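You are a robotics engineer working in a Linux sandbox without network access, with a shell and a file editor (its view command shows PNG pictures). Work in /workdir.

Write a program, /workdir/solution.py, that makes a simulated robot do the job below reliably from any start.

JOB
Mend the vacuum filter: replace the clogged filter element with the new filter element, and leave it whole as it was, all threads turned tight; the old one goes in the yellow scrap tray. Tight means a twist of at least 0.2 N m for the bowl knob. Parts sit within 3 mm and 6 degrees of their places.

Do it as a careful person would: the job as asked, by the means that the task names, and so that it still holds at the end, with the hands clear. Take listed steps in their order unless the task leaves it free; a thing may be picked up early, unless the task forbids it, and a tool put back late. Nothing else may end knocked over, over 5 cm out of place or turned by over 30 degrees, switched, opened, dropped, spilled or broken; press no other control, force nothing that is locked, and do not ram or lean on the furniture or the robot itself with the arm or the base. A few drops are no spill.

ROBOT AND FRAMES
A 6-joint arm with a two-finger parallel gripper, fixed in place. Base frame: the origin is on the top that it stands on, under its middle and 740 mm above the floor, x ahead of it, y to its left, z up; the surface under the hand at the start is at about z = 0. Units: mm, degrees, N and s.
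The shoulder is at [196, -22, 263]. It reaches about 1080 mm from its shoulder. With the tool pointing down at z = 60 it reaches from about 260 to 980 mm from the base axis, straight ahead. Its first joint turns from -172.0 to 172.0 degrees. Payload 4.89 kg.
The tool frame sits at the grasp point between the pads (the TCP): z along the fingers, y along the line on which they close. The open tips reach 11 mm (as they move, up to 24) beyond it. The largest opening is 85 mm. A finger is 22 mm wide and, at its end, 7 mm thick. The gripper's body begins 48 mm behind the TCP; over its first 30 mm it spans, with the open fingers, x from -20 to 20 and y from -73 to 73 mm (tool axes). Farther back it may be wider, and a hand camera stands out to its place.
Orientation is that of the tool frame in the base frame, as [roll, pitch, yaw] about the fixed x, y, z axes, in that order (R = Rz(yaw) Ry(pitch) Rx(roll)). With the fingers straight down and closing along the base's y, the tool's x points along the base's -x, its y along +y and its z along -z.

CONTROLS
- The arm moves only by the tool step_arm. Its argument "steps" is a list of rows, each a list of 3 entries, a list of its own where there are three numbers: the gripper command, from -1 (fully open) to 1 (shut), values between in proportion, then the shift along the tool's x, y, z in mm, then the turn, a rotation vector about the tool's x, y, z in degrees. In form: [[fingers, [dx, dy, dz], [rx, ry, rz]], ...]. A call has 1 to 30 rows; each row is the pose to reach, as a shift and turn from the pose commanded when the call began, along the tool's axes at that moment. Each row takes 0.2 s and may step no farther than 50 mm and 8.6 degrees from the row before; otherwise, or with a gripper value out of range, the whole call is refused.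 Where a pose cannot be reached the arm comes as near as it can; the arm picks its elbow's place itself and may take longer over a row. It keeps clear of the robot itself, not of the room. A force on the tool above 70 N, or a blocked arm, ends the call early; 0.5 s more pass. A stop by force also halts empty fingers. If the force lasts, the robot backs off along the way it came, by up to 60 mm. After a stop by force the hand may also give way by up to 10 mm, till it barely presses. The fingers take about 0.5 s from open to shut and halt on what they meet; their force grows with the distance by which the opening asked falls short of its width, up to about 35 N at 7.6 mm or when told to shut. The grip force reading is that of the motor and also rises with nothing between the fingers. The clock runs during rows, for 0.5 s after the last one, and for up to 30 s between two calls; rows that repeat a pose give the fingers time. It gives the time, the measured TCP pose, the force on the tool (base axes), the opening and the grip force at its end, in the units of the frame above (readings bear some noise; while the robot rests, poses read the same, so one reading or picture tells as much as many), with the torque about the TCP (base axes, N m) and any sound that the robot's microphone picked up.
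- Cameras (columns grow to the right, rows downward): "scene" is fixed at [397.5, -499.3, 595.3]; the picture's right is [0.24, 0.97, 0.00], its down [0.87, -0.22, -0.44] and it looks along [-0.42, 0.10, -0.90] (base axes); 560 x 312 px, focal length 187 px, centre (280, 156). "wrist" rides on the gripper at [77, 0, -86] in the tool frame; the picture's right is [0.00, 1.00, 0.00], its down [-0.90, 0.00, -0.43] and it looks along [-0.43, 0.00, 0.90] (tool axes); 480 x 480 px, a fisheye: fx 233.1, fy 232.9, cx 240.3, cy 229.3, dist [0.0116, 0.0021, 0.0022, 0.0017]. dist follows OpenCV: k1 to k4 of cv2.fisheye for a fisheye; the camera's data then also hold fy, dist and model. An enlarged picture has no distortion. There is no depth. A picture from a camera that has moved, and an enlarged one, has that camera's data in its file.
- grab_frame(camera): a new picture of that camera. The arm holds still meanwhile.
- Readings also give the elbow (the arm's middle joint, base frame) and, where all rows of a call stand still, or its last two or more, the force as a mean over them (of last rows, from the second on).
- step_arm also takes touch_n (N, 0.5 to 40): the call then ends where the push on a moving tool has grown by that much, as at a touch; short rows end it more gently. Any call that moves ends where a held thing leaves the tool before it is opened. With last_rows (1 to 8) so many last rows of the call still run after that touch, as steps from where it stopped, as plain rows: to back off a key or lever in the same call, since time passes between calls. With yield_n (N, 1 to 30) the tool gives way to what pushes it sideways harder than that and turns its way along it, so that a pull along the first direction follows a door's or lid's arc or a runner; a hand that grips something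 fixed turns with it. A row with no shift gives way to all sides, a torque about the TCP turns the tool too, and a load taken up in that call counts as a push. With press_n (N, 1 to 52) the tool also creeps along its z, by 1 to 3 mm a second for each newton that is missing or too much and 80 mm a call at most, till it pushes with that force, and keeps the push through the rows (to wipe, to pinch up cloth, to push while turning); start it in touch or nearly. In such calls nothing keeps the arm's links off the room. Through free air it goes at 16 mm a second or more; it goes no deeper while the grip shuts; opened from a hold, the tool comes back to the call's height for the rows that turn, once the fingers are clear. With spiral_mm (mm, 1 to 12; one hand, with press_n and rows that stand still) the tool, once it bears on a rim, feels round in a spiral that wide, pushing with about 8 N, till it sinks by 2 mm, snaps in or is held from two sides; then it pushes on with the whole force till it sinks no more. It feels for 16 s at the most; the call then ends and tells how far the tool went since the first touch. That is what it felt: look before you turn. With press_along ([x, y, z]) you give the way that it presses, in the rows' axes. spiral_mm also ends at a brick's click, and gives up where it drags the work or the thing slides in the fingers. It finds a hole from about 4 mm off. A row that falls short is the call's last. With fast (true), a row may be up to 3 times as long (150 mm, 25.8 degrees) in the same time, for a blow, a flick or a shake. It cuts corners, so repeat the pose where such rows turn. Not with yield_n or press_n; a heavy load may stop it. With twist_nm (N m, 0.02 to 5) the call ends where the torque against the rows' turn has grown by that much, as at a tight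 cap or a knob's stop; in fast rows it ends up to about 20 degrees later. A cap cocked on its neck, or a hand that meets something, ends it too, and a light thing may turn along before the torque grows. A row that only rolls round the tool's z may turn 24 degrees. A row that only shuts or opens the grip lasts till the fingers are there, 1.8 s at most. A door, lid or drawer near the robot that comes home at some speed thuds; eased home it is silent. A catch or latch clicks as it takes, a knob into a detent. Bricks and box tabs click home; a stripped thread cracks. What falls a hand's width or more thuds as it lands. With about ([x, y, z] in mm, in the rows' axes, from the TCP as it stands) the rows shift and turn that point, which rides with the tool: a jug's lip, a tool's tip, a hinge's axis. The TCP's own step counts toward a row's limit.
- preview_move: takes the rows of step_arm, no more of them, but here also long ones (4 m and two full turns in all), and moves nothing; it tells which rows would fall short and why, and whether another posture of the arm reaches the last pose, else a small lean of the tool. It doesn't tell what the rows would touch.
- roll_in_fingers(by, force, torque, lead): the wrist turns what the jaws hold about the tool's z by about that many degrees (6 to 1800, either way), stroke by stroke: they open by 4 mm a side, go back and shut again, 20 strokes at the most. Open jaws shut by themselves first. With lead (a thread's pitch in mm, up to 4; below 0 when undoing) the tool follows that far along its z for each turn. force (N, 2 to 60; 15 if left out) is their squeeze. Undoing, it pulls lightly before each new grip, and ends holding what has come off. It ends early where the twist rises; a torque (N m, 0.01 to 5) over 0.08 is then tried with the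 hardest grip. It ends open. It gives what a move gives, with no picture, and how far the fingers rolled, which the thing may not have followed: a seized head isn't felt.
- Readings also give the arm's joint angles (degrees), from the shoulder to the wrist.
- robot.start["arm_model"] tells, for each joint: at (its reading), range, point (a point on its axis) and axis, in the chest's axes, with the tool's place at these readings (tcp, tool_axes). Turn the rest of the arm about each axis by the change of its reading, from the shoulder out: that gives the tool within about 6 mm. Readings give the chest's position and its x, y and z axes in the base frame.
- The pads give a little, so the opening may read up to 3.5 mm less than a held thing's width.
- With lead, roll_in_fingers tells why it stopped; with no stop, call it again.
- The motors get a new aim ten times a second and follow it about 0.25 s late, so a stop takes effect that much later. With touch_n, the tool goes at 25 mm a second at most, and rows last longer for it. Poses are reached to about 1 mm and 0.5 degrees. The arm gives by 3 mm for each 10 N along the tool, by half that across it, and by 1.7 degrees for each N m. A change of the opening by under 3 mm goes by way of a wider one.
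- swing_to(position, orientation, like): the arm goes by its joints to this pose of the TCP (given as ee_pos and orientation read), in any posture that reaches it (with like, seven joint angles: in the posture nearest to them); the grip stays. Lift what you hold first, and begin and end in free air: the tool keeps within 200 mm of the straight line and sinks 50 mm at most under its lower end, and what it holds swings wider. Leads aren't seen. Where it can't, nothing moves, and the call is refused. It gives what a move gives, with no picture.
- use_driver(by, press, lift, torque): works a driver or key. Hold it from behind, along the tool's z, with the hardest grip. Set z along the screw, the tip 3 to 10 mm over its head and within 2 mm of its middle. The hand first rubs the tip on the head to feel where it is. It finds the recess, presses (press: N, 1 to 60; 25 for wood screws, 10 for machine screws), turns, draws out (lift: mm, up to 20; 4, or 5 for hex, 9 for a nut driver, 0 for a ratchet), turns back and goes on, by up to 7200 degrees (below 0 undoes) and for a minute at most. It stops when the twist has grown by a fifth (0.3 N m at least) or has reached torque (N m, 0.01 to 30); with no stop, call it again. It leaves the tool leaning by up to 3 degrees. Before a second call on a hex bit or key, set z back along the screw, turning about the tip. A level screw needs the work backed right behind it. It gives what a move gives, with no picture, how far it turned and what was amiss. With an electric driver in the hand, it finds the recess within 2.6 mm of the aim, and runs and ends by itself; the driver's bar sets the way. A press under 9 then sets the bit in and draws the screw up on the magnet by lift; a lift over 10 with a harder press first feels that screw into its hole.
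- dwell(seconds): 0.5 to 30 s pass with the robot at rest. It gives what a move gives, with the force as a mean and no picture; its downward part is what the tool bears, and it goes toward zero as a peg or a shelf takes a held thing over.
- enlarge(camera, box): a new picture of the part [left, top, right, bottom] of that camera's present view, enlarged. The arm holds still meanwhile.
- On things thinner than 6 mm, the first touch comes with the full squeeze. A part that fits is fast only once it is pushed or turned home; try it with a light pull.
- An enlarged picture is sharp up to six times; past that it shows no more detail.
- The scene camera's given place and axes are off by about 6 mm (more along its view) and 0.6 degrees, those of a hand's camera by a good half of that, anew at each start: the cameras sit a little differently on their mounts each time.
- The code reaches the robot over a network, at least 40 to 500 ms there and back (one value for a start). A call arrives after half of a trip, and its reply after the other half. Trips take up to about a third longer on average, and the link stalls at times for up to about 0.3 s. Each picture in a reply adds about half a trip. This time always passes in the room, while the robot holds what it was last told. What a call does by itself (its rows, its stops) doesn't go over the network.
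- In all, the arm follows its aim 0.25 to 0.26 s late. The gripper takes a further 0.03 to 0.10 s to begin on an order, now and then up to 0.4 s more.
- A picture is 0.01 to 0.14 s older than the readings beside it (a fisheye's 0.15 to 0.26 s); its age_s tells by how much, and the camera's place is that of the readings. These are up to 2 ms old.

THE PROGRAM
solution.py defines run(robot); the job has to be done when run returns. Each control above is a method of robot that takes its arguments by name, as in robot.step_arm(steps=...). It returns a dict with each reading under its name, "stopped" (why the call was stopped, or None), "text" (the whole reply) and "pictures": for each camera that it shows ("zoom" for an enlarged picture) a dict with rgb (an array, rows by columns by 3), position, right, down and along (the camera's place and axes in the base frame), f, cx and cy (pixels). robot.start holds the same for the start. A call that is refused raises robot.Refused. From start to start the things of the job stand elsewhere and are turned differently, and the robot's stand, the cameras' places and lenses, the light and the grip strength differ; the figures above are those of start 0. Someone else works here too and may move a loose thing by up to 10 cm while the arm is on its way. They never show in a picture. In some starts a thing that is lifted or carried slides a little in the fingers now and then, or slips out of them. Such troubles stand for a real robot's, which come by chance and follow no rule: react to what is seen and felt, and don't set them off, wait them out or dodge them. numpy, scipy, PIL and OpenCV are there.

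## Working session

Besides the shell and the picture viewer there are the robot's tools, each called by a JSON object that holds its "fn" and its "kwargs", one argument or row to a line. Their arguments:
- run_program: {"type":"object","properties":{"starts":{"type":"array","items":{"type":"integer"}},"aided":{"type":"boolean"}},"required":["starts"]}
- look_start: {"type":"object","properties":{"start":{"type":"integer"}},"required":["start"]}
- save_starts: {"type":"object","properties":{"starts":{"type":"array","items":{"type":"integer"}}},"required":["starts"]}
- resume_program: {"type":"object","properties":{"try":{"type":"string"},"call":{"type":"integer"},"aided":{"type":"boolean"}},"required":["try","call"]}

Start 0 reads:
time: 0.0
ee_pos: [95.3, -613.2, 330.3]
orientation: [180.0, 0.0, -180.0]
force: [-0.6, 0.0, -0.5]
ft_torque: [0.01, 0.0, 0.01]
finger_gap: 85.4
grip_force: 0.1
joint angles: [-99.3, 16.4, 0.0, 88.1, 104.5, 90.0, -99.3]
elbow: [47.4, -117.8, 670.9]
chest position: [-0.0, 0.1, 263.0]
chest axes: [[1.0, 0.0004, 0.0], [-0.0004, 1.0, 0.0], [0.0, 0.0, 1.0]]
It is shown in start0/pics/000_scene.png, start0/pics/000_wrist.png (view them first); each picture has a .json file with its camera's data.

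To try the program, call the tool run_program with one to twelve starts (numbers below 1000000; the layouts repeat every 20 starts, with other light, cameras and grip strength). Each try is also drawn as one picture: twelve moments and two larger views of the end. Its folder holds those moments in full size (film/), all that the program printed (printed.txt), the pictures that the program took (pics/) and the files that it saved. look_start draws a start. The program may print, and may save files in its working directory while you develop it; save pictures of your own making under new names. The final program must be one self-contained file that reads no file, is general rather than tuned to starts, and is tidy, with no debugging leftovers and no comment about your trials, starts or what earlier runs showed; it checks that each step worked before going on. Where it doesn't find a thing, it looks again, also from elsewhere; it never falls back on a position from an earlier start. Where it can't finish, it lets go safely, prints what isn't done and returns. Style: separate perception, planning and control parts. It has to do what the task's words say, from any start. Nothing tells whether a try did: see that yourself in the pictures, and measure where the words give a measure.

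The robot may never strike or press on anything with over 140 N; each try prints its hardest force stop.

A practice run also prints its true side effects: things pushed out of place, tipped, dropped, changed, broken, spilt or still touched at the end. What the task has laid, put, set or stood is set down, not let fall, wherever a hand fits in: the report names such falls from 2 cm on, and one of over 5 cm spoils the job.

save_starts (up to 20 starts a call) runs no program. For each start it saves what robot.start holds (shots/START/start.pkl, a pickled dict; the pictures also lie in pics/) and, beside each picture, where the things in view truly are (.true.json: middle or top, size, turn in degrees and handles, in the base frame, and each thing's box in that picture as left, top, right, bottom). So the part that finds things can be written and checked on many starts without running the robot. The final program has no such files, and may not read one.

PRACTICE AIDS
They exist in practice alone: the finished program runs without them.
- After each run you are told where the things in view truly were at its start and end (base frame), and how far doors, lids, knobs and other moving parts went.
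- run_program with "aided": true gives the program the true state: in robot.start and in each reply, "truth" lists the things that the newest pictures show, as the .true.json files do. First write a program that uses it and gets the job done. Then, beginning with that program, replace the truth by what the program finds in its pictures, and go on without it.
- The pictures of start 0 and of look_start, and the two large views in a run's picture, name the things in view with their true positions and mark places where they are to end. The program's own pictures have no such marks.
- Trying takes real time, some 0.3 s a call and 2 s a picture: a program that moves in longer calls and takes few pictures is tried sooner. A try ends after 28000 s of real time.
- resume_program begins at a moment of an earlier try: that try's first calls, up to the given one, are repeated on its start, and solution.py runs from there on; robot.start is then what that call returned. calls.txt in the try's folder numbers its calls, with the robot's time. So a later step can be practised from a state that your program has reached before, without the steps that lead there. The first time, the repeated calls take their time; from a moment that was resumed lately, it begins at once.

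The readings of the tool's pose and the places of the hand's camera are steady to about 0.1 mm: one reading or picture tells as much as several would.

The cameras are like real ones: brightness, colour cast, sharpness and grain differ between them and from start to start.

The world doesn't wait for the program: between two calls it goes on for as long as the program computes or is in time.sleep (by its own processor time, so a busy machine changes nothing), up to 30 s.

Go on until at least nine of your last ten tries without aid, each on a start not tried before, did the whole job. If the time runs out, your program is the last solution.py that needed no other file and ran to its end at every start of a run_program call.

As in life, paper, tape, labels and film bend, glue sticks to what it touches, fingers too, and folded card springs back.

```bash
cd /workdir; ls -laR . | head -50; cat start0/pics/*.json; nproc; free -g; python -V
```

```text
.:
total 16
drwxr-xr-x  4 agent agent 4096 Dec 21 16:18 .
drwxr-xr-x 22 root  root  4096 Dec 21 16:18 ..
drwxr-xr-x  2 agent agent 4096 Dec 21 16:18 pics
drwxr-xr-x  3 agent agent 4096 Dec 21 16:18 start0

./pics:
total 8
drwxr-xr-x 2 agent agent 4096 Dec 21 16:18 .
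drwxr-xr-x 4 agent agent 4096 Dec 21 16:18 ..

./start0:
total 12
drwxr-xr-x 3 agent agent 4096 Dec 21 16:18 .
drwxr-xr-x 4 agent agent 4096 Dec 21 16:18 ..
drwxr-xr-x 2 agent agent 4096 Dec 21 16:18 pics

./start0/pics:
total 488
drwxr-xr-x 2 agent agent   4096 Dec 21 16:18 .
drwxr-xr-x 3 agent agent   4096 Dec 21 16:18 ..
-rw-r--r-- 1 agent agent    194 Jan  1  1970 000_scene.json
-rw-r--r-- 1 agent agent 226556 Jan  1  1970 000_scene.png
-rw-r--r-- 1 agent agent    268 Jan  1  1970 000_wrist.json
-rw-r--r-- 1 agent agent 252208 Jan  1  1970 000_wrist.png
{"position": [397.5, -499.3, 595.3], "right": [0.2396, 0.9709, 0.0], "down": [0.8737, -0.2156, -0.436], "along": [-0.4233, 0.1045, -0.8999], "f": 186.6, "cx": 280.0, "cy": 156.0, "age_s": 0.116}{"position": [19.1, -614.0, 416.9], "right": [-0.0009, 1.0, -0.0003], "down": [0.9033, 0.0008, 0.4291], "along": [0.4291, 0.0001, -0.9033], "f": 233.1, "cx": 240.3, "cy": 229.3, "fy": 232.9, "dist": [0.0116, 0.0021, 0.0022, 0.0017], "model": "fisheye", "age_s": 0.165}2
               total        used        free      shared  buff/cache   available
Mem:               3           0           3           0           0           3
Swap:              0           0           0
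Python 3.13.15
```

View /workdir/start0/pics/000_scene.png

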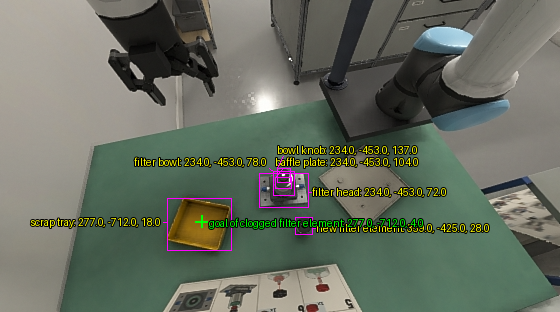

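View /workdir/start0/pics/000_wrist.png

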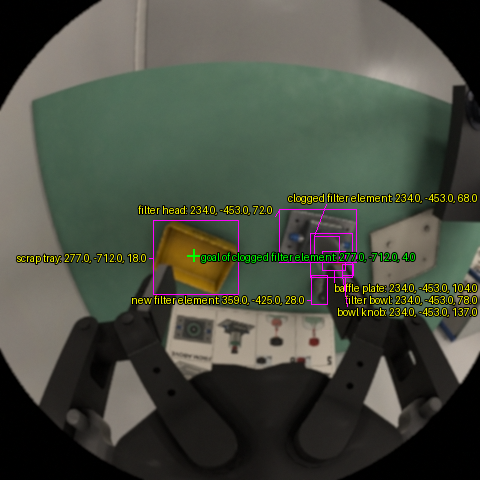

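{"fn": "save_starts", "kwargs": {
  "starts": [0,1,2,3,4,5,6,7,8,9,10,11,12,13,14,15,16,17,18,19]
}}

```text
shots/0: start.pkl, pics/000_scene.true.json, pics/000_wrist.true.json
shots/1: start.pkl, pics/000_scene.true.json, pics/000_wrist.true.json
shots/2: start.pkl, pics/000_scene.true.json, pics/000_wrist.true.json
shots/3: start.pkl, pics/000_scene.true.json, pics/000_wrist.true.json
shots/4: start.pkl, pics/000_scene.true.json, pics/000_wrist.true.json
shots/5: start.pkl, pics/000_scene.true.json, pics/000_wrist.true.json
shots/6: start.pkl, pics/000_scene.true.json, pics/000_wrist.true.json
shots/7: start.pkl, pics/000_scene.true.json, pics/000_wrist.true.json
shots/8: start.pkl, pics/000_scene.true.json, pics/000_wrist.true.json
shots/9: start.pkl, pics/000_scene.true.json, pics/000_wrist.true.json
shots/10: start.pkl, pics/000_scene.true.json, pics/000_wrist.true.json
shots/11: start.pkl, pics/000_scene.true.json, pics/000_wrist.true.json
shots/12: start.pkl, pics/000_scene.true.json, pics/000_wrist.true.json
shots/13: start.pkl, pics/000_scene.true.json, pics/000_wrist.true.json
shots/14: start.pkl, pics/000_scene.true.json, pics/000_wrist.true.json
shots/15: start.pkl, pics/000_scene.true.json, pics/000_wrist.true.json
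shots/16: start.pkl, pics/000_scene.true.json, pics/000_wrist.true.json
shots/17: start.pkl, pics/000_scene.true.json, pics/000_wrist.true.json
shots/18: start.pkl, pics/000_scene.true.json, pics/000_wrist.true.json
shots/19: start.pkl, pics/000_scene.true.json, pics/000_wrist.true.json
```

{"fn": "look_start", "kwargs": {
  "start": 1
}}

```text
time: 0.0
ee_pos: [600.4, -216.7, 294.5]
orientation: [180.0, 0.0, 180.0]
force: [0.4, 0.5, -0.2]
ft_torque: [-0.02, -0.01, -0.06]
finger_gap: 85.2
grip_force: 0.1
joint angles: [-35.1, 13.6, 0.0, 97.2, 110.9, 90.0, -35.1]
elbow: [147.0, -50.7, 676.4]
chest position: [-0.1, 0.2, 262.9]
chest axes: [[1.0, -0.0004, 0.0], [0.0004, 1.0, 0.0], [0.0, 0.0, 1.0]]
pictures: runs/002_start1/pics/000_scene.png, runs/002_start1/pics/000_wrist.png
```

```bash
cd /workdir; cat shots/0/pics/000_scene.true.json; echo; cat shots/0/pics/000_wrist.true.json; echo; ls shots/0/pics; python -c "
import pickle
d=pickle.load(open('shots/0/start.pkl','rb'))
for k,v in d.items():
    if k!='pictures': print(k,':',v)
for k,v in d['pictures'].items():
    print(k,{a:(b if a!='rgb' else b.shape) for a,b in v.items()})
"; pip list 2>/dev/null
```

```text
{"time_s": 0.0, "things": [{"name": "filter head", "centre": [234.0, -453.0, 72.0], "size": [150.0, 100.0, 144.0], "yaw": -100.0, "tilt": 0, "foot_top_z": [0.0, 144.0], "box": [259, 173, 308, 207]}, {"name": "new filter element", "centre": [359.0, -425.0, 28.0], "size": [40.0, 40.0, 56.0], "yaw": -82.0, "tilt": 0, "foot_top_z": [0.0, 56.0], "box": [295, 217, 312, 234]}, {"name": "baffle plate", "centre": [234.0, -453.0, 104.0], "size": [44.0, 44.0, 15.0], "yaw": -100.0, "tilt": 0, "foot_top_z": [96.0, 111.0], "box": [275, 177, 291, 188]}, {"name": "filter bowl", "centre": [234.0, -453.0, 78.0], "size": [57.0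, 57.0, 76.0], "yaw": -100.0, "tilt": 0, "foot_top_z": [40.0, 116.0], "box": [273, 171, 294, 195]}, {"name": "bowl knob", "centre": [234.0, -453.0, 137.0], "size": [34.0, 34.0, 18.0], "yaw": -100.0, "tilt": 0, "foot_top_z": [128.0, 146.0], "box": [277, 168, 290, 182]}, {"name": "clogged filter element", "centre": [234.0, -453.0, 68.0], "size": [40.0, 40.0, 56.0], "yaw": -100.0, "tilt": 0, "foot_top_z": [40.0, 96.0]}, {"name": "yellow scrap tray", "top": [277.0, -712.0, 4.0], "size": [134.0, 104.0], "yaw": -115.0}, {"name": "scrap tray", "centre": [277.0, -712.0, 18.0], "size": [150.0, 120.0, 35.0], "yaw": -115.0, "tilt": 0, "foot_top_z": [0.0, 35.0], "box": [167, 198, 231, 250]}]}
{"time_s": 0.0, "things": [{"name": "filter head", "centre": [234.0, -453.0, 72.0], "size": [150.0, 100.0, 144.0], "yaw": -100.0, "tilt": 0, "foot_top_z": [0.0, 144.0], "box": [279, 209, 356, 262]}, {"name": "new filter element", "centre": [359.0, -425.0, 28.0], "size": [40.0, 40.0, 56.0], "yaw": -82.0, "tilt": 0, "foot_top_z": [0.0, 56.0], "box": [311, 275, 327, 304]}, {"name": "baffle plate", "centre": [234.0, -453.0, 104.0], "size": [44.0, 44.0, 15.0], "yaw": -100.0, "tilt": 0, "foot_top_z": [96.0, 111.0], "box": [322, 251, 345, 270]}, {"name": "filter bowl", "centre": [234.0, -453.0, 78.0], "size": [57.0, 57.0, 76.0], "yaw": -100.0, "tilt": 0, "foot_top_z": [40.0, 116.0], "box": [310, 233, 352, 277]}, {"name": "bowl knob", "centre": [234.0, -453.0, 137.0], "size": [34.0, 34.0, 18.0], "yaw": -100.0, "tilt": 0, "foot_top_z": [128.0, 146.0], "box": [342, 264, 353, 275]}, {"name": "clogged filter element", "centre": [234.0, -453.0, 68.0], "size": [40.0, 40.0, 56.0], "yaw": -100.0, "tilt": 0, "foot_top_z": [40.0, 96.0], "box": [314, 236, 339, 262]}, {"name": "yellow scrap tray", "top": [277.0, -712.0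, 4.0], "size": [134.0, 104.0], "yaw": -115.0}, {"name": "scrap tray", "centre": [277.0, -712.0, 18.0], "size": [150.0, 120.0, 35.0], "yaw": -115.0, "tilt": 0, "foot_top_z": [0.0, 35.0], "box": [153, 220, 238, 294]}]}
000_scene.json
000_scene.png
000_scene.true.json
000_wrist.json
000_wrist.png
000_wrist.true.json
stopped : None
text : time: 0.0
ee_pos: [95.3, -613.2, 330.3]
orientation: [180.0, 0.0, -180.0]
force: [-0.6, 0.0, -0.5]
ft_torque: [0.01, 0.0, 0.01]
finger_gap: 85.4
grip_force: 0.1
joint angles: [-99.3, 16.4, 0.0, 88.1, 104.5, 90.0, -99.3]
elbow: [47.4, -117.8, 670.9]
chest position: [-0.0, 0.1, 263.0]
chest axes: [[1.0, 0.0004, 0.0], [-0.0004, 1.0, 0.0], [0.0, 0.0, 1.0]]
time : 0.0
ee_pos : [95.3, -613.2, 330.3]
orientation : [180.0, 0.0, -180.0]
force : [-0.6, 0.0, -0.5]
ft_torque : [0.01, 0.0, 0.01]
finger_gap : 85.4
grip_force : 0.1
joint angles : [-99.3, 16.4, 0.0, 88.1, 104.5, 90.0, -99.3]
elbow : [47.4, -117.8, 670.9]
chest position : [-0.0, 0.1, 263.0]
chest axes : [[1.0, 0.0004, 0.0], [-0.0004, 1.0, 0.0], [0.0, 0.0, 1.0]]
arm_model : {'at': [-99.33, 16.39, 0.0, 88.1, 104.49, 90.0, -99.32], 'range': [[-170.0, 170.0], [-95.0, 112.0], [0.0, 0.0], [2.0, 164.0], [-66.0, 273.0], [-170.0, 170.0], [-175.0, 175.0]], 'point': [[60.0, 0.0, 0.0], [196.2, -22.4, 0.0], [196.2, -22.4, 0.0], [47.5, -119.5, 407.8], [-14.1, -494.0, 309.7], [111.3, -514.6, 309.7], [95.1, -613.2, 209.7]], 'axis': [[0.0, 0.0, 1.0], [0.9868, -0.1621, 0.0], [0.0, 0.0, 0.0], [0.9868, -0.1621, 0.0], [-0.9868, 0.1621, 0.0], [0.1621, 0.9868, 0.0], [0.0001, 0.0, -1.0]], 'slides': [False, False, False, False, False, False, False], 'tcp': [95.1, -613.2, 67.6], 'tool_axes': [[-1.0, 0.0001, -0.0001], [0.0001, 1.0, 0.0], [0.0001, 0.0, -1.0]]}
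scene {'position': array([ 397.5, -499.3,  595.3]), 'right': array([0.2396, 0.9709, 0.    ]), 'down': array([ 0.8737, -0.2156, -0.436 ]), 'along': array([-0.4233,  0.1045, -0.8999]), 'f': 186.6, 'cx': 280.0, 'cy': 156.0, 'age_s': 0.116, 'rgb': (312, 560, 3)}
wrist {'position': array([  19.1, -614. ,  416.9]), 'right': array([-9.e-04,  1.e+00, -3.e-04]), 'down': array([9.033e-01, 8.000e-04, 4.291e-01]), 'along': array([ 4.291e-01,  1.000e-04, -9.033e-01]), 'f': 233.1, 'cx': 240.3, 'cy': 229.3, 'fy': 232.9, 'dist': array([0.0116, 0.0021, 0.0022, 0.0017]), 'model': 'fisheye', 'age_s': 0.165, 'rgb': (480, 480, 3)}
```

```bash
cd /workdir; mkdir -p my; python -c "
from PIL import Image
W=Image.new('RGB',(560*3,312*4))
for i in range(12):
    W.paste(Image.open(f'shots/{i}/pics/000_scene.png'),((i%3)*560,(i//3)*312))
W.save('my/scenes_a.png')
W=Image.new('RGB',(560*3,312*3))
for i in range(8):
    W.paste(Image.open(f'shots/{i+12}/pics/000_scene.png'),((i%3)*560,(i//3)*312))
W.save('my/scenes_b.png')
"
```

```text
(no output)
```

View /workdir/my/scenes_a.png

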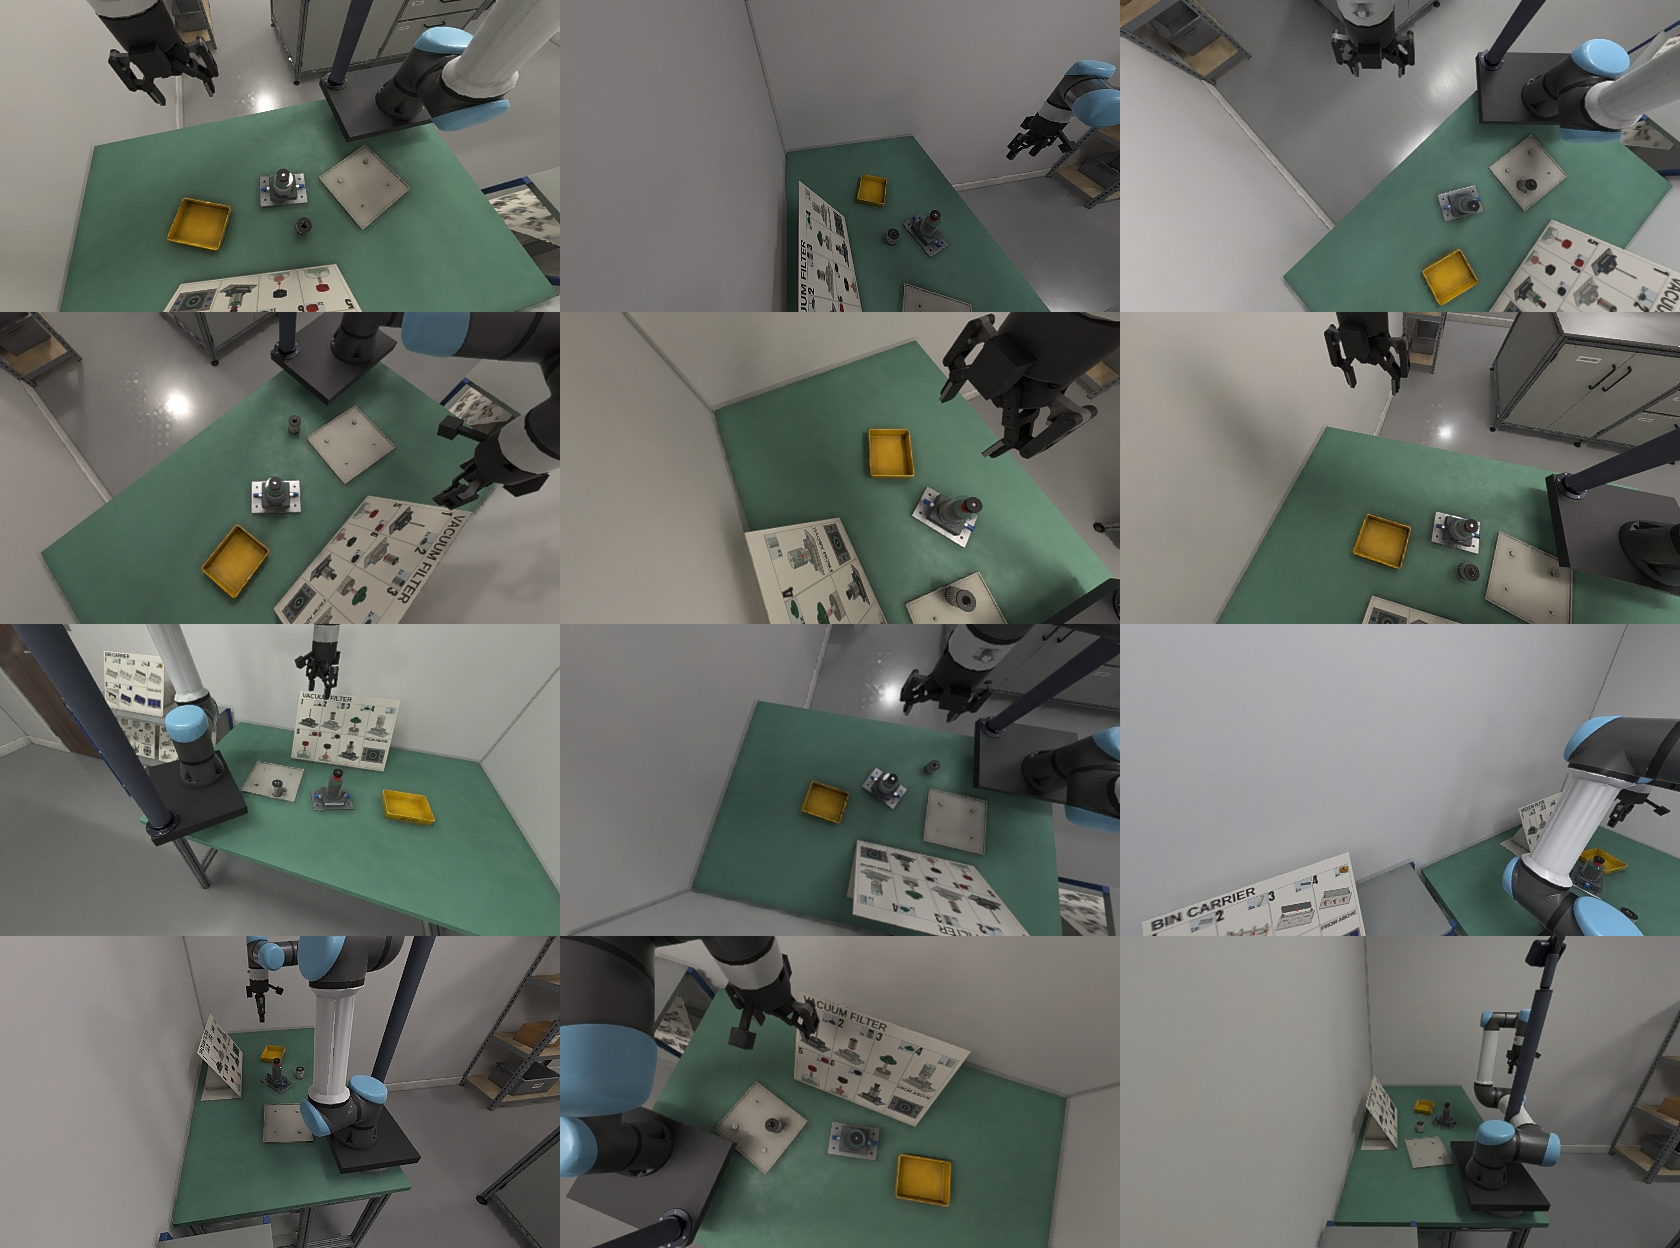

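View /workdir/my/scenes_b.png

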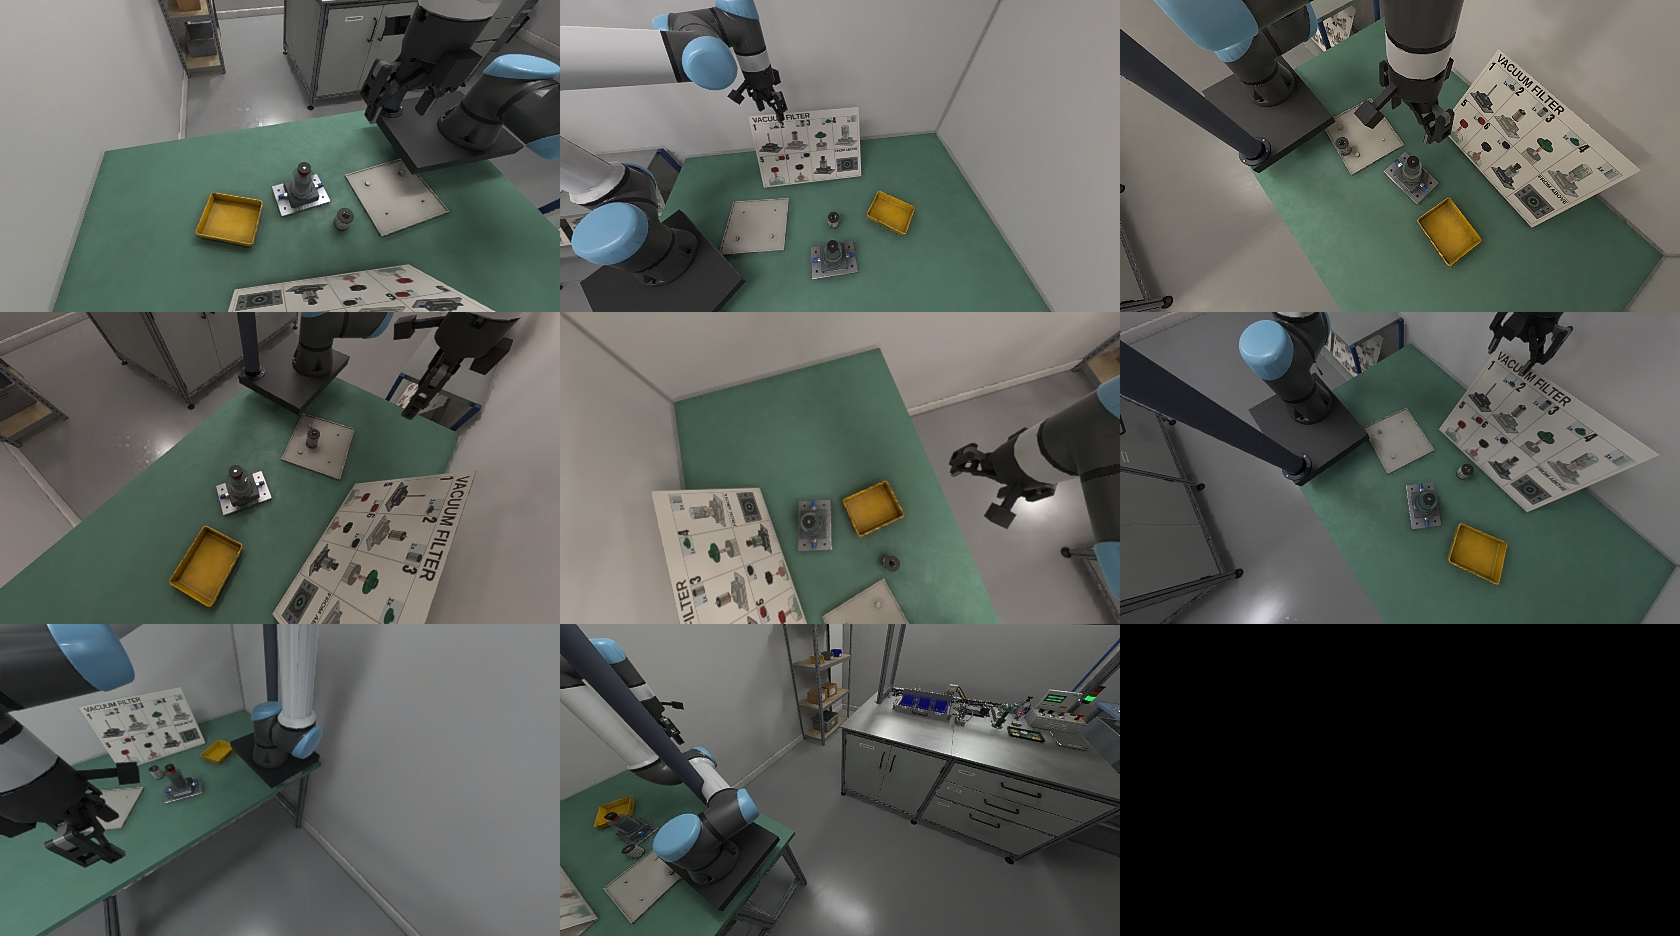

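```bash
cd /workdir; python -c "
import json,pickle
for i in range(20):
    d=pickle.load(open(f'shots/{i}/start.pkl','rb'))
    T={}
    for c in ['scene','wrist']:
        for t in json.load(open(f'shots/{i}/pics/000_{c}.true.json'))['things']:
            T[t['name']]=t
    print('==',i,d['ee_pos'],d['orientation'],d['joint angles'],d['chest position'],d['chest axes'][0], 'scene',d['pictures']['scene']['position'],d['pictures']['scene']['f'],d['pictures']['wrist']['f'])
    for n,t in T.items():
        print('   ',n,t.get('centre',t.get('top')),t['size'],t['yaw'],t.get('foot_top_z'))
"
python -c "
from PIL import Image
W=Image.new('RGB',(480*4,480*3))
for i in range(12):
    W.paste(Image.open(f'shots/{i}/pics/000_wrist.png'),((i%4)*480,(i//4)*480))
W.save('my/wr_a.png')
W=Image.new('RGB',(480*4,480*2))
for i in range(8):
    W.paste(Image.open(f'shots/{i+12}/pics/000_wrist.png'),((i%4)*480,(i//4)*480))
W.save('my/wr_b.png')
"
```

```text
== 0 [95.3, -613.2, 330.3] [180.0, 0.0, -180.0] [-99.3, 16.4, 0.0, 88.1, 104.5, 90.0, -99.3] [-0.0, 0.1, 263.0] [1.0, 0.0004, 0.0] scene [ 397.5 -499.3  595.3] 186.6 233.1
    filter head [234.0, -453.0, 72.0] [150.0, 100.0, 144.0] -100.0 [0.0, 144.0]
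    new filter element [359.0, -425.0, 28.0] [40.0, 40.0, 56.0] -82.0 [0.0, 56.0]
    baffle plate [234.0, -453.0, 104.0] [44.0, 44.0, 15.0] -100.0 [96.0, 111.0]
    filter bowl [234.0, -453.0, 78.0] [57.0, 57.0, 76.0] -100.0 [40.0, 116.0]
    bowl knob [234.0, -453.0, 137.0] [34.0, 34.0, 18.0] -100.0 [128.0, 146.0]
    clogged filter element [234.0, -453.0, 68.0] [40.0, 40.0, 56.0] -100.0 [40.0, 96.0]
    yellow scrap tray [277.0, -712.0, 4.0] [134.0, 104.0] -115.0 None
    scrap tray [277.0, -712.0, 18.0] [150.0, 120.0, 35.0] -115.0 [0.0, 35.0]
== 1 [600.4, -216.7, 294.5] [180.0, 0.0, 180.0] [-35.1, 13.6, 0.0, 97.2, 110.9, 90.0, -35.1] [-0.1, 0.2, 262.9] [1.0, -0.0004, 0.0] scene [224.3 499.1 756.7] 199.9 233.1
    filter head [523.0, 103.0, 72.0] [150.0, 100.0, 144.0] 16.0 [0.0, 144.0]
    new filter element [525.0, 240.0, 28.0] [40.0, 40.0, 56.0] 160.0 [0.0, 56.0]
    baffle plate [523.0, 103.0, 104.0] [44.0, 44.0, 15.0] 16.0 [96.0, 111.0]
    filter bowl [523.0, 103.0, 78.0] [57.0, 57.0, 76.0] 16.0 [40.0, 116.0]
    sealing ring [523.0, 103.0, 122.0] [26.0, 26.0, 12.0] 16.0 [116.0, 128.0]
    bowl knob [523.0, 103.0, 137.0] [34.0, 34.0, 18.0] 16.0 [128.0, 146.0]
    clogged filter element [523.0, 103.0, 68.0] [40.0, 40.0, 56.0] 16.0 [40.0, 96.0]
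    yellow scrap tray [756.0, 243.0, 4.0] [134.0, 104.0] -25.0 None
== 2 [147.7, -551.8, 377.4] [-180.0, 0.0, 180.0] [-94.9, 7.6, 0.0, 92.0, 99.5, 90.0, -94.8] [0.2, 0.2, 263.1] [1.0, 0.0, 0.0] scene [ 399.  -500.   754.8] 197.0 233.1
    filter head [436.0, -278.0, 72.0] [150.0, 100.0, 144.0] -75.0 [0.0, 144.0]
    new filter element [367.0, -43.0, 34.0] [40.0, 40.0, 56.0] -67.0 [6.0, 62.0]
    baffle plate [436.0, -278.0, 104.0] [44.0, 44.0, 15.0] -75.0 [96.0, 111.0]
    filter bowl [436.0, -278.0, 78.0] [57.0, 57.0, 76.0] -75.0 [40.0, 116.0]
    bowl knob [436.0, -278.0, 137.0] [34.0, 34.0, 18.0] -75.0 [128.0, 146.0]
    clogged filter element [436.0, -278.0, 68.0] [40.0, 40.0, 56.0] -75.0 [40.0, 96.0]
    yellow scrap tray [676.0, -329.0, 4.0] [134.0, 104.0] -61.0 None
== 3 [515.3, -325.0, 317.4] [180.0, 0.0, 180.0] [-49.4, 9.6, 0.0, 98.6, 108.2, 90.0, -49.4] [0.0, -0.1, 263.0] [1.0, 0.0, 0.0] scene [ 397.6 -647.7  752.3] 255.3 233.1
    filter head [245.0, -531.0, 72.0] [150.0, 100.0, 144.0] -132.0 [0.0, 144.0]
    new filter element [113.0, -323.0, 28.0] [40.0, 40.0, 56.0] -58.0 [0.0, 56.0]
    baffle plate [245.0, -531.0, 104.0] [44.0, 44.0, 15.0] -132.0 [96.0, 111.0]
    filter bowl [245.0, -531.0, 78.0] [57.0, 57.0, 76.0] -132.0 [40.0, 116.0]
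    sealing ring [245.0, -531.0, 122.0] [26.0, 26.0, 12.0] -132.0 [116.0, 128.0]
    bowl knob [245.0, -531.0, 137.0] [34.0, 34.0, 18.0] -132.0 [128.0, 146.0]
    clogged filter element [245.0, -531.0, 68.0] [40.0, 40.0, 56.0] -132.0 [40.0, 96.0]
    yellow scrap tray [304.0, -734.0, 4.0] [134.0, 104.0] -81.0 None
    filter leaflet [546.0, -527.0, 133.0] [420.0, 193.0, 265.0] -86.0 [0.0, 265.0]
    filter parts tray [280.0, -226.0, 10.0] [220.0, 200.0, 20.0] -98.0 [0.0, 20.0]
== 4 [172.5, -581.3, 356.3] [-180.0, 0.0, -180.0] [-92.1, 12.6, 0.0, 89.1, 101.7, 90.0, -92.1] [0.2, -0.1, 263.0] [1.0, 0.0, 0.0] scene [ 399.1 -502.   595.2] 215.7 233.1
    filter head [98.0, -476.0, 72.0] [150.0, 100.0, 144.0] -58.0 [0.0, 144.0]
    new filter element [188.0, -310.0, 34.0] [40.0, 40.0, 56.0] -113.0 [6.0, 62.0]
    baffle plate [98.0, -476.0, 104.0] [44.0, 44.0, 15.0] -58.0 [96.0, 111.0]
    filter bowl [98.0, -476.0, 78.0] [57.0, 57.0, 76.0] -58.0 [40.0, 116.0]
    sealing ring [98.0, -476.0, 122.0] [26.0, 26.0, 12.0] -58.0 [116.0, 128.0]
    bowl knob [98.0, -476.0, 137.0] [34.0, 34.0, 18.0] -58.0 [128.0, 146.0]
    clogged filter element [98.0, -476.0, 68.0] [40.0, 40.0, 56.0] -58.0 [40.0, 96.0]
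    yellow scrap tray [145.0, -694.0, 4.0] [134.0, 104.0] -116.0 None
    scrap tray [145.0, -694.0, 18.0] [150.0, 120.0, 35.0] -116.0 [0.0, 35.0]
    filter leaflet [453.0, -381.0, 133.0] [420.0, 193.0, 265.0] -90.0 [0.0, 265.0]
== 5 [-73.0, -772.4, 356.8] [-180.0, 0.0, 180.0] [-109.6, 41.3, 0.0, 46.3, 87.6, 90.0, -109.7] [0.1, 0.1, 263.1] [1.0, 0.0004, 0.0] scene [ 217.5 -650.6  595.4] 167.3 233.1
    filter head [116.0, -480.0, 72.0] [150.0, 100.0, 144.0] -91.0 [0.0, 144.0]
    new filter element [220.0, -441.0, 28.0] [40.0, 40.0, 56.0] 124.0 [0.0, 56.0]
    baffle plate [116.0, -480.0, 104.0] [44.0, 44.0, 15.0] -91.0 [96.0, 111.0]
    filter bowl [116.0, -480.0, 78.0] [57.0, 57.0, 76.0] -91.0 [40.0, 116.0]
    sealing ring [116.0, -480.0, 122.0] [26.0, 26.0, 12.0] -91.0 [116.0, 128.0]
    bowl knob [116.0, -480.0, 137.0] [34.0, 34.0, 18.0] -91.0 [128.0, 146.0]
    clogged filter element [116.0, -480.0, 68.0] [40.0, 40.0, 56.0] -91.0 [40.0, 96.0]
    yellow scrap tray [197.0, -703.0, 4.0] [134.0, 104.0] -93.0 None
    scrap tray [197.0, -703.0, 18.0] [150.0, 120.0, 35.0] -93.0 [0.0, 35.0]
== 6 [501.6, -35.8, 337.6] [-180.0, 0.0, -179.9] [-22.2, -7.5, 0.0, 113.0, 105.5, 90.0, -22.3] [0.1, -0.1, 262.9] [1.0, 0.0, 0.0] scene [  51.9 -646.1  596.7] 206.4 233.1
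    filter head [470.0, -244.0, 72.0] [150.0, 100.0, 144.0] -25.0 [0.0, 144.0]
    new filter element [299.0, -124.0, 34.0] [40.0, 40.0, 56.0] 119.0 [6.0, 62.0]
    baffle plate [470.0, -244.0, 104.0] [44.0, 44.0, 15.0] -25.0 [96.0, 111.0]
    filter bowl [470.0, -244.0, 78.0] [57.0, 57.0, 76.0] -25.0 [40.0, 116.0]
    sealing ring [470.0, -244.0, 122.0] [26.0, 26.0, 12.0] -25.0 [116.0, 128.0]
    bowl knob [470.0, -244.0, 137.0] [34.0, 34.0, 18.0] -25.0 [128.0, 146.0]
    clogged filter element [470.0, -244.0, 68.0] [40.0, 40.0, 56.0] -25.0 [40.0, 96.0]
    yellow scrap tray [682.0, -400.0, 4.0] [134.0, 104.0] -39.0 None
    filter leaflet [684.0, 1.0, 133.0] [420.0, 193.0, 265.0] -40.0 [0.0, 265.0]
    filter parts tray [321.0, -45.0, 10.0] [220.0, 200.0, 20.0] -42.0 [0.0, 20.0]
== 7 [113.8, -511.0, 388.5] [180.0, 0.0, -180.0] [-99.1, 1.1, 0.0, 97.3, 98.4, 90.0, -99.1] [-0.1, 0.1, 263.0] [1.0, 0.0004, 0.0] scene [ 398.5 -650.3  755. ] 196.1 233.1
    filter head [196.0, -518.0, 72.0] [150.0, 100.0, 144.0] -117.0 [0.0, 144.0]
    new filter element [83.0, -351.0, 28.0] [40.0, 40.0, 56.0] -19.0 [0.0, 56.0]
    baffle plate [196.0, -518.0, 104.0] [44.0, 44.0, 15.0] -117.0 [96.0, 111.0]
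    filter bowl [196.0, -518.0, 78.0] [57.0, 57.0, 76.0] -117.0 [40.0, 116.0]
    bowl knob [196.0, -518.0, 137.0] [34.0, 34.0, 18.0] -117.0 [128.0, 146.0]
    clogged filter element [196.0, -518.0, 68.0] [40.0, 40.0, 56.0] -117.0 [40.0, 96.0]
    yellow scrap tray [298.0, -730.0, 4.0] [134.0, 104.0] -97.0 None
== 8 [206.5, -583.9, 301.8] [180.0, 0.0, 180.0] [-88.8, 15.9, 0.0, 93.1, 109.0, 90.0, -88.8] [0.1, -0.1, 262.9] [1.0, 0.0004, 0.0] scene [ 54.8 497.6 758.3] 176.3 233.1
    filter head [185.0, -517.0, 72.0] [150.0, 100.0, 144.0] -74.0 [0.0, 144.0]
    new filter element [48.0, -423.0, 28.0] [40.0, 40.0, 56.0] -178.0 [0.0, 56.0]
    baffle plate [185.0, -517.0, 104.0] [44.0, 44.0, 15.0] -74.0 [96.0, 111.0]
    filter bowl [185.0, -517.0, 78.0] [57.0, 57.0, 76.0] -74.0 [40.0, 116.0]
    bowl knob [185.0, -517.0, 137.0] [34.0, 34.0, 18.0] -74.0 [128.0, 146.0]
    clogged filter element [185.0, -517.0, 68.0] [40.0, 40.0, 56.0] -74.0 [40.0, 96.0]
    yellow scrap tray [203.0, -707.0, 4.0] [134.0, 104.0] -104.0 None
    filter leaflet [428.0, -593.0, 133.0] [420.0, 193.0, 265.0] -90.0 [0.0, 265.0]
    scrap tray [203.0, -707.0, 18.0] [150.0, 120.0, 35.0] -104.0 [0.0, 35.0]
    filter parts tray [173.0, -252.0, 10.0] [220.0, 200.0, 20.0] -104.0 [0.0, 20.0]
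== 9 [336.7, -483.0, 359.5] [180.0, 0.0, -180.0] [-74.1, 7.7, 0.0, 94.4, 102.2, 90.0, -74.2] [-0.1, 0.1, 263.0] [1.0, 0.0004, 0.0] scene [399.3 495.6 756.8] 233.5 233.1
    filter head [275.0, -456.0, 72.0] [150.0, 100.0, 144.0] -54.0 [0.0, 144.0]
    new filter element [146.0, -492.0, 28.0] [40.0, 40.0, 56.0] 98.0 [0.0, 56.0]
    baffle plate [275.0, -456.0, 104.0] [44.0, 44.0, 15.0] -54.0 [96.0, 111.0]
    filter bowl [275.0, -456.0, 78.0] [57.0, 57.0, 76.0] -54.0 [40.0, 116.0]
    bowl knob [275.0, -456.0, 137.0] [34.0, 34.0, 18.0] -54.0 [128.0, 146.0]
    clogged filter element [275.0, -456.0, 68.0] [40.0, 40.0, 56.0] -54.0 [40.0, 96.0]
    yellow scrap tray [259.0, -720.0, 4.0] [134.0, 104.0] -111.0 None
    filter leaflet [549.0, -583.0, 133.0] [420.0, 193.0, 265.0] -93.0 [0.0, 265.0]
    scrap tray [259.0, -720.0, 18.0] [150.0, 120.0, 35.0] -111.0 [0.0, 35.0]
== 10 [405.9, -321.7, 356.4] [180.0, 0.0, 180.0] [-59.4, -3.9, 0.0, 107.0, 103.1, 90.0, -59.4] [-0.0, -0.0, 263.2] [1.0, 0.0, 0.0] scene [ 221.4 -499.5  755. ] 236.7 233.1
    filter head [272.0, -526.0, 72.0] [150.0, 100.0, 144.0] -79.0 [0.0, 144.0]
    new filter element [231.0, -284.0, 34.0] [40.0, 40.0, 56.0] -28.0 [6.0, 62.0]
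    baffle plate [272.0, -526.0, 104.0] [44.0, 44.0, 15.0] -79.0 [96.0, 111.0]
    filter bowl [272.0, -526.0, 78.0] [57.0, 57.0, 76.0] -79.0 [40.0, 116.0]
    sealing ring [272.0, -526.0, 122.0] [26.0, 26.0, 12.0] -79.0 [116.0, 128.0]
    bowl knob [272.0, -526.0, 137.0] [34.0, 34.0, 18.0] -79.0 [128.0, 146.0]
    clogged filter element [272.0, -526.0, 68.0] [40.0, 40.0, 56.0] -79.0 [40.0, 96.0]
    yellow scrap tray [235.0, -750.0, 4.0] [134.0, 104.0] -79.0 None
    filter leaflet [483.0, -488.0, 133.0] [420.0, 193.0, 265.0] -92.0 [0.0, 265.0]
    filter parts tray [218.0, -236.0, 10.0] [220.0, 200.0, 20.0] -107.0 [0.0, 20.0]
== 11 [-157.9, -354.3, 393.4] [-180.0, 0.0, -180.0] [77.2, -91.8, 0.0, 81.7, -10.1, 90.0, 77.2] [0.0, 0.1, 263.0] [1.0, 0.0004, 0.0] scene [400.  644.7 758.1] 218.1 233.1
    filter head [111.0, -525.0, 72.0] [150.0, 100.0, 144.0] -29.0 [0.0, 144.0]
    new filter element [277.0, -444.0, 28.0] [40.0, 40.0, 56.0] -23.0 [0.0, 56.0]
    filter bowl [111.0, -525.0, 78.0] [57.0, 57.0, 76.0] -29.0 [40.0, 116.0]
    clogged filter element [111.0, -525.0, 68.0] [40.0, 40.0, 56.0] -29.0 [40.0, 96.0]
    yellow scrap tray [225.0, -709.0, 4.0] [134.0, 104.0] -106.0 None
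== 12 [170.2, -401.1, 351.5] [-180.0, 0.0, 180.0] [-93.4, -12.1, 0.0, 114.6, 102.5, 90.0, -93.4] [-0.2, -0.1, 263.2] [1.0, 0.0, 0.0] scene [ 396.5 -649.3  596. ] 223.3 233.1
    filter head [111.0, -525.0, 72.0] [150.0, 100.0, 144.0] -85.0 [0.0, 144.0]
    new filter element [218.0, -439.0, 28.0] [40.0, 40.0, 56.0] -69.0 [0.0, 56.0]
    baffle plate [111.0, -525.0, 104.0] [44.0, 44.0, 15.0] -85.0 [96.0, 111.0]
    filter bowl [111.0, -525.0, 78.0] [57.0, 57.0, 76.0] -85.0 [40.0, 116.0]
    bowl knob [111.0, -525.0, 137.0] [34.0, 34.0, 18.0] -85.0 [128.0, 146.0]
    clogged filter element [111.0, -525.0, 68.0] [40.0, 40.0, 56.0] -85.0 [40.0, 96.0]
    yellow scrap tray [147.0, -728.0, 4.0] [134.0, 104.0] -113.0 None
    filter parts tray [166.0, -253.0, 10.0] [220.0, 200.0, 20.0] -85.0 [0.0, 20.0]
    filter leaflet [428.0, -538.0, 133.0] [420.0, 193.0, 265.0] -95.0 [0.0, 265.0]
== 13 [510.9, -14.8, 354.2] [-180.0, 0.0, 180.0] [-19.1, -6.9, 0.0, 110.0, 103.1, 90.0, -19.2] [0.0, -0.0, 262.9] [1.0, 0.0, 0.0] scene [ 223.  -497.8  756.2] 205.7 233.1
    filter head [360.0, -372.0, 72.0] [150.0, 100.0, 144.0] -45.0 [0.0, 144.0]
    new filter element [460.0, -295.0, 28.0] [40.0, 40.0, 56.0] 121.0 [0.0, 56.0]
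    baffle plate [360.0, -372.0, 104.0] [44.0, 44.0, 15.0] -45.0 [96.0, 111.0]
    filter bowl [360.0, -372.0, 78.0] [57.0, 57.0, 76.0] -45.0 [40.0, 116.0]
    sealing ring [360.0, -372.0, 122.0] [26.0, 26.0, 12.0] -45.0 [116.0, 128.0]
    bowl knob [360.0, -372.0, 137.0] [34.0, 34.0, 18.0] -45.0 [128.0, 146.0]
    clogged filter element [360.0, -372.0, 68.0] [40.0, 40.0, 56.0] -45.0 [40.0, 96.0]
    yellow scrap tray [616.0, -447.0, 4.0] [134.0, 104.0] -82.0 None
    filter leaflet [620.0, -46.0, 133.0] [420.0, 193.0, 265.0] -45.0 [0.0, 265.0]
    filter parts tray [284.0, -70.0, 10.0] [220.0, 200.0, 20.0] -49.0 [0.0, 20.0]
== 14 [213.0, -494.3, 378.8] [-180.0, 0.0, 180.0] [-87.8, 1.8, 0.0, 98.0, 99.8, 90.0, -87.8] [0.0, 0.1, 263.0] [1.0, 0.0, 0.0] scene [  51.5 -648.3  755.2] 246.9 233.1
    filter head [231.0, -496.0, 72.0] [150.0, 100.0, 144.0] -85.0 [0.0, 144.0]
    new filter element [125.0, -286.0, 34.0] [40.0, 40.0, 56.0] 135.0 [6.0, 62.0]
    baffle plate [231.0, -496.0, 104.0] [44.0, 44.0, 15.0] -85.0 [96.0, 111.0]
    filter bowl [231.0, -496.0, 78.0] [57.0, 57.0, 76.0] -85.0 [40.0, 116.0]
    bowl knob [231.0, -496.0, 137.0] [34.0, 34.0, 18.0] -85.0 [128.0, 146.0]
    yellow scrap tray [205.0, -689.0, 4.0] [134.0, 104.0] -96.0 None
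    scrap tray [205.0, -689.0, 18.0] [150.0, 120.0, 35.0] -96.0 [0.0, 35.0]
    filter parts tray [203.0, -274.0, 10.0] [220.0, 200.0, 20.0] -97.0 [0.0, 20.0]
    filter leaflet [511.0, -638.0, 133.0] [420.0, 193.0, 265.0] -93.0 [0.0, 265.0]
== 15 [419.1, -246.3, 317.1] [180.0, 0.0, -180.0] [-52.3, -7.7, 0.0, 116.3, 108.6, 90.0, -52.3] [-0.0, -0.1, 263.0] [1.0, 0.0, 0.0] scene [ 398.3 -647.8  595.5] 206.9 233.1
    filter head [163.0, -521.0, 72.0] [150.0, 100.0, 144.0] -122.0 [0.0, 144.0]
    new filter element [229.0, -244.0, 34.0] [40.0, 40.0, 56.0] 32.0 [6.0, 62.0]
    baffle plate [163.0, -521.0, 104.0] [44.0, 44.0, 15.0] -122.0 [96.0, 111.0]
    filter bowl [163.0, -521.0, 78.0] [57.0, 57.0, 76.0] -122.0 [40.0, 116.0]
    sealing ring [163.0, -521.0, 122.0] [26.0, 26.0, 12.0] -122.0 [116.0, 128.0]
    bowl knob [163.0, -521.0, 137.0] [34.0, 34.0, 18.0] -122.0 [128.0, 146.0]
    clogged filter element [163.0, -521.0, 68.0] [40.0, 40.0, 56.0] -122.0 [40.0, 96.0]
    yellow scrap tray [227.0, -721.0, 4.0] [134.0, 104.0] -78.0 None
    filter parts tray [252.0, -227.0, 10.0] [220.0, 200.0, 20.0] -75.0 [0.0, 20.0]
    filter leaflet [517.0, -500.0, 133.0] [420.0, 193.0, 265.0] -90.0 [0.0, 265.0]
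== 16 [425.6, 320.9, 319.4] [-180.0, 0.0, 180.0] [25.3, -0.4, 0.0, 109.3, 108.8, 90.0, 25.2] [0.1, -0.1, 262.9] [1.0, 0.0002, 0.0] scene [221.4 500.8 755.5] 242.9 233.1
    filter head [214.0, 594.0, 72.0] [150.0, 100.0, 144.0] 30.0 [0.0, 144.0]
    new filter element [222.0, 349.0, 28.0] [40.0, 40.0, 56.0] -46.0 [0.0, 56.0]
    baffle plate [214.0, 594.0, 104.0] [44.0, 44.0, 15.0] 30.0 [96.0, 111.0]
    filter bowl [214.0, 594.0, 78.0] [57.0, 57.0, 76.0] 30.0 [40.0, 116.0]
    sealing ring [214.0, 594.0, 122.0] [26.0, 26.0, 12.0] 30.0 [116.0, 128.0]
    bowl knob [214.0, 594.0, 137.0] [34.0, 34.0, 18.0] 30.0 [128.0, 146.0]
    clogged filter element [214.0, 594.0, 68.0] [40.0, 40.0, 56.0] 30.0 [40.0, 96.0]
    yellow scrap tray [338.0, 459.0, 4.0] [134.0, 104.0] -38.0 None
    scrap tray [338.0, 459.0, 18.0] [150.0, 120.0, 35.0] -38.0 [0.0, 35.0]
== 17 [492.1, -376.9, 291.6] [180.0, 0.0, -180.0] [-54.6, 12.6, 0.0, 98.9, 111.5, 90.0, -54.6] [0.1, 0.1, 263.0] [1.0, 0.0, 0.0] scene [  51.2 -498.6  595. ] 167.3 233.1
    filter head [153.0, -503.0, 72.0] [150.0, 100.0, 144.0] -122.0 [0.0, 144.0]
    new filter element [338.0, -511.0, 28.0] [40.0, 40.0, 56.0] -52.0 [0.0, 56.0]
    baffle plate [153.0, -503.0, 104.0] [44.0, 44.0, 15.0] -122.0 [96.0, 111.0]
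    filter bowl [153.0, -503.0, 78.0] [57.0, 57.0, 76.0] -122.0 [40.0, 116.0]
    bowl knob [153.0, -503.0, 137.0] [34.0, 34.0, 18.0] -122.0 [128.0, 146.0]
    clogged filter element [153.0, -503.0, 68.0] [40.0, 40.0, 56.0] -122.0 [40.0, 96.0]
    yellow scrap tray [183.0, -712.0, 4.0] [134.0, 104.0] -63.0 None
    filter leaflet [499.0, -531.0, 133.0] [420.0, 193.0, 265.0] -89.0 [0.0, 265.0]
    filter parts tray [246.0, -252.0, 10.0] [220.0, 200.0, 20.0] -101.0 [0.0, 20.0]
== 18 [540.2, 210.2, 310.4] [-180.0, 0.0, -180.0] [8.8, 5.2, 0.0, 104.8, 110.0, 90.0, 8.8] [-0.1, -0.1, 263.0] [1.0, 0.0, 0.0] scene [397.5 496.8 596.4] 172.7 233.1
    filter head [428.0, -149.0, 72.0] [150.0, 100.0, 144.0] 163.0 [0.0, 144.0]
    new filter element [494.0, -312.0, 28.0] [40.0, 40.0, 56.0] 30.0 [0.0, 56.0]
    baffle plate [428.0, -149.0, 104.0] [44.0, 44.0, 15.0] 163.0 [96.0, 111.0]
    filter bowl [428.0, -149.0, 78.0] [57.0, 57.0, 76.0] 163.0 [40.0, 116.0]
    sealing ring [428.0, -149.0, 122.0] [26.0, 26.0, 12.0] 163.0 [116.0, 128.0]
    bowl knob [428.0, -149.0, 137.0] [34.0, 34.0, 18.0] 163.0 [128.0, 146.0]
    clogged filter element [428.0, -149.0, 68.0] [40.0, 40.0, 56.0] 163.0 [40.0, 96.0]
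    yellow scrap tray [195.0, -287.0, 4.0] [134.0, 104.0] -153.0 None
== 19 [-164.1, -351.7, 392.9] [180.0, 0.0, -180.0] [76.2, -91.8, 0.0, 81.5, -10.3, 90.0, 76.2] [0.2, -0.0, 263.0] [1.0, 0.0004, 0.0] scene [ 46.4 498.1 756.4] 167.3 233.1
    filter head [149.0, -531.0, 72.0] [150.0, 100.0, 144.0] -85.0 [0.0, 144.0]
    new filter element [199.0, -407.0, 28.0] [40.0, 40.0, 56.0] -10.0 [0.0, 56.0]
    baffle plate [149.0, -531.0, 104.0] [44.0, 44.0, 15.0] -85.0 [96.0, 111.0]
    filter bowl [149.0, -531.0, 78.0] [57.0, 57.0, 76.0] -85.0 [40.0, 116.0]
    sealing ring [149.0, -531.0, 122.0] [26.0, 26.0, 12.0] -85.0 [116.0, 128.0]
    bowl knob [149.0, -531.0, 137.0] [34.0, 34.0, 18.0] -85.0 [128.0, 146.0]
    clogged filter element [149.0, -531.0, 68.0] [40.0, 40.0, 56.0] -85.0 [40.0, 96.0]
    yellow scrap tray [146.0, -741.0, 4.0] [134.0, 104.0] -115.0 None
```

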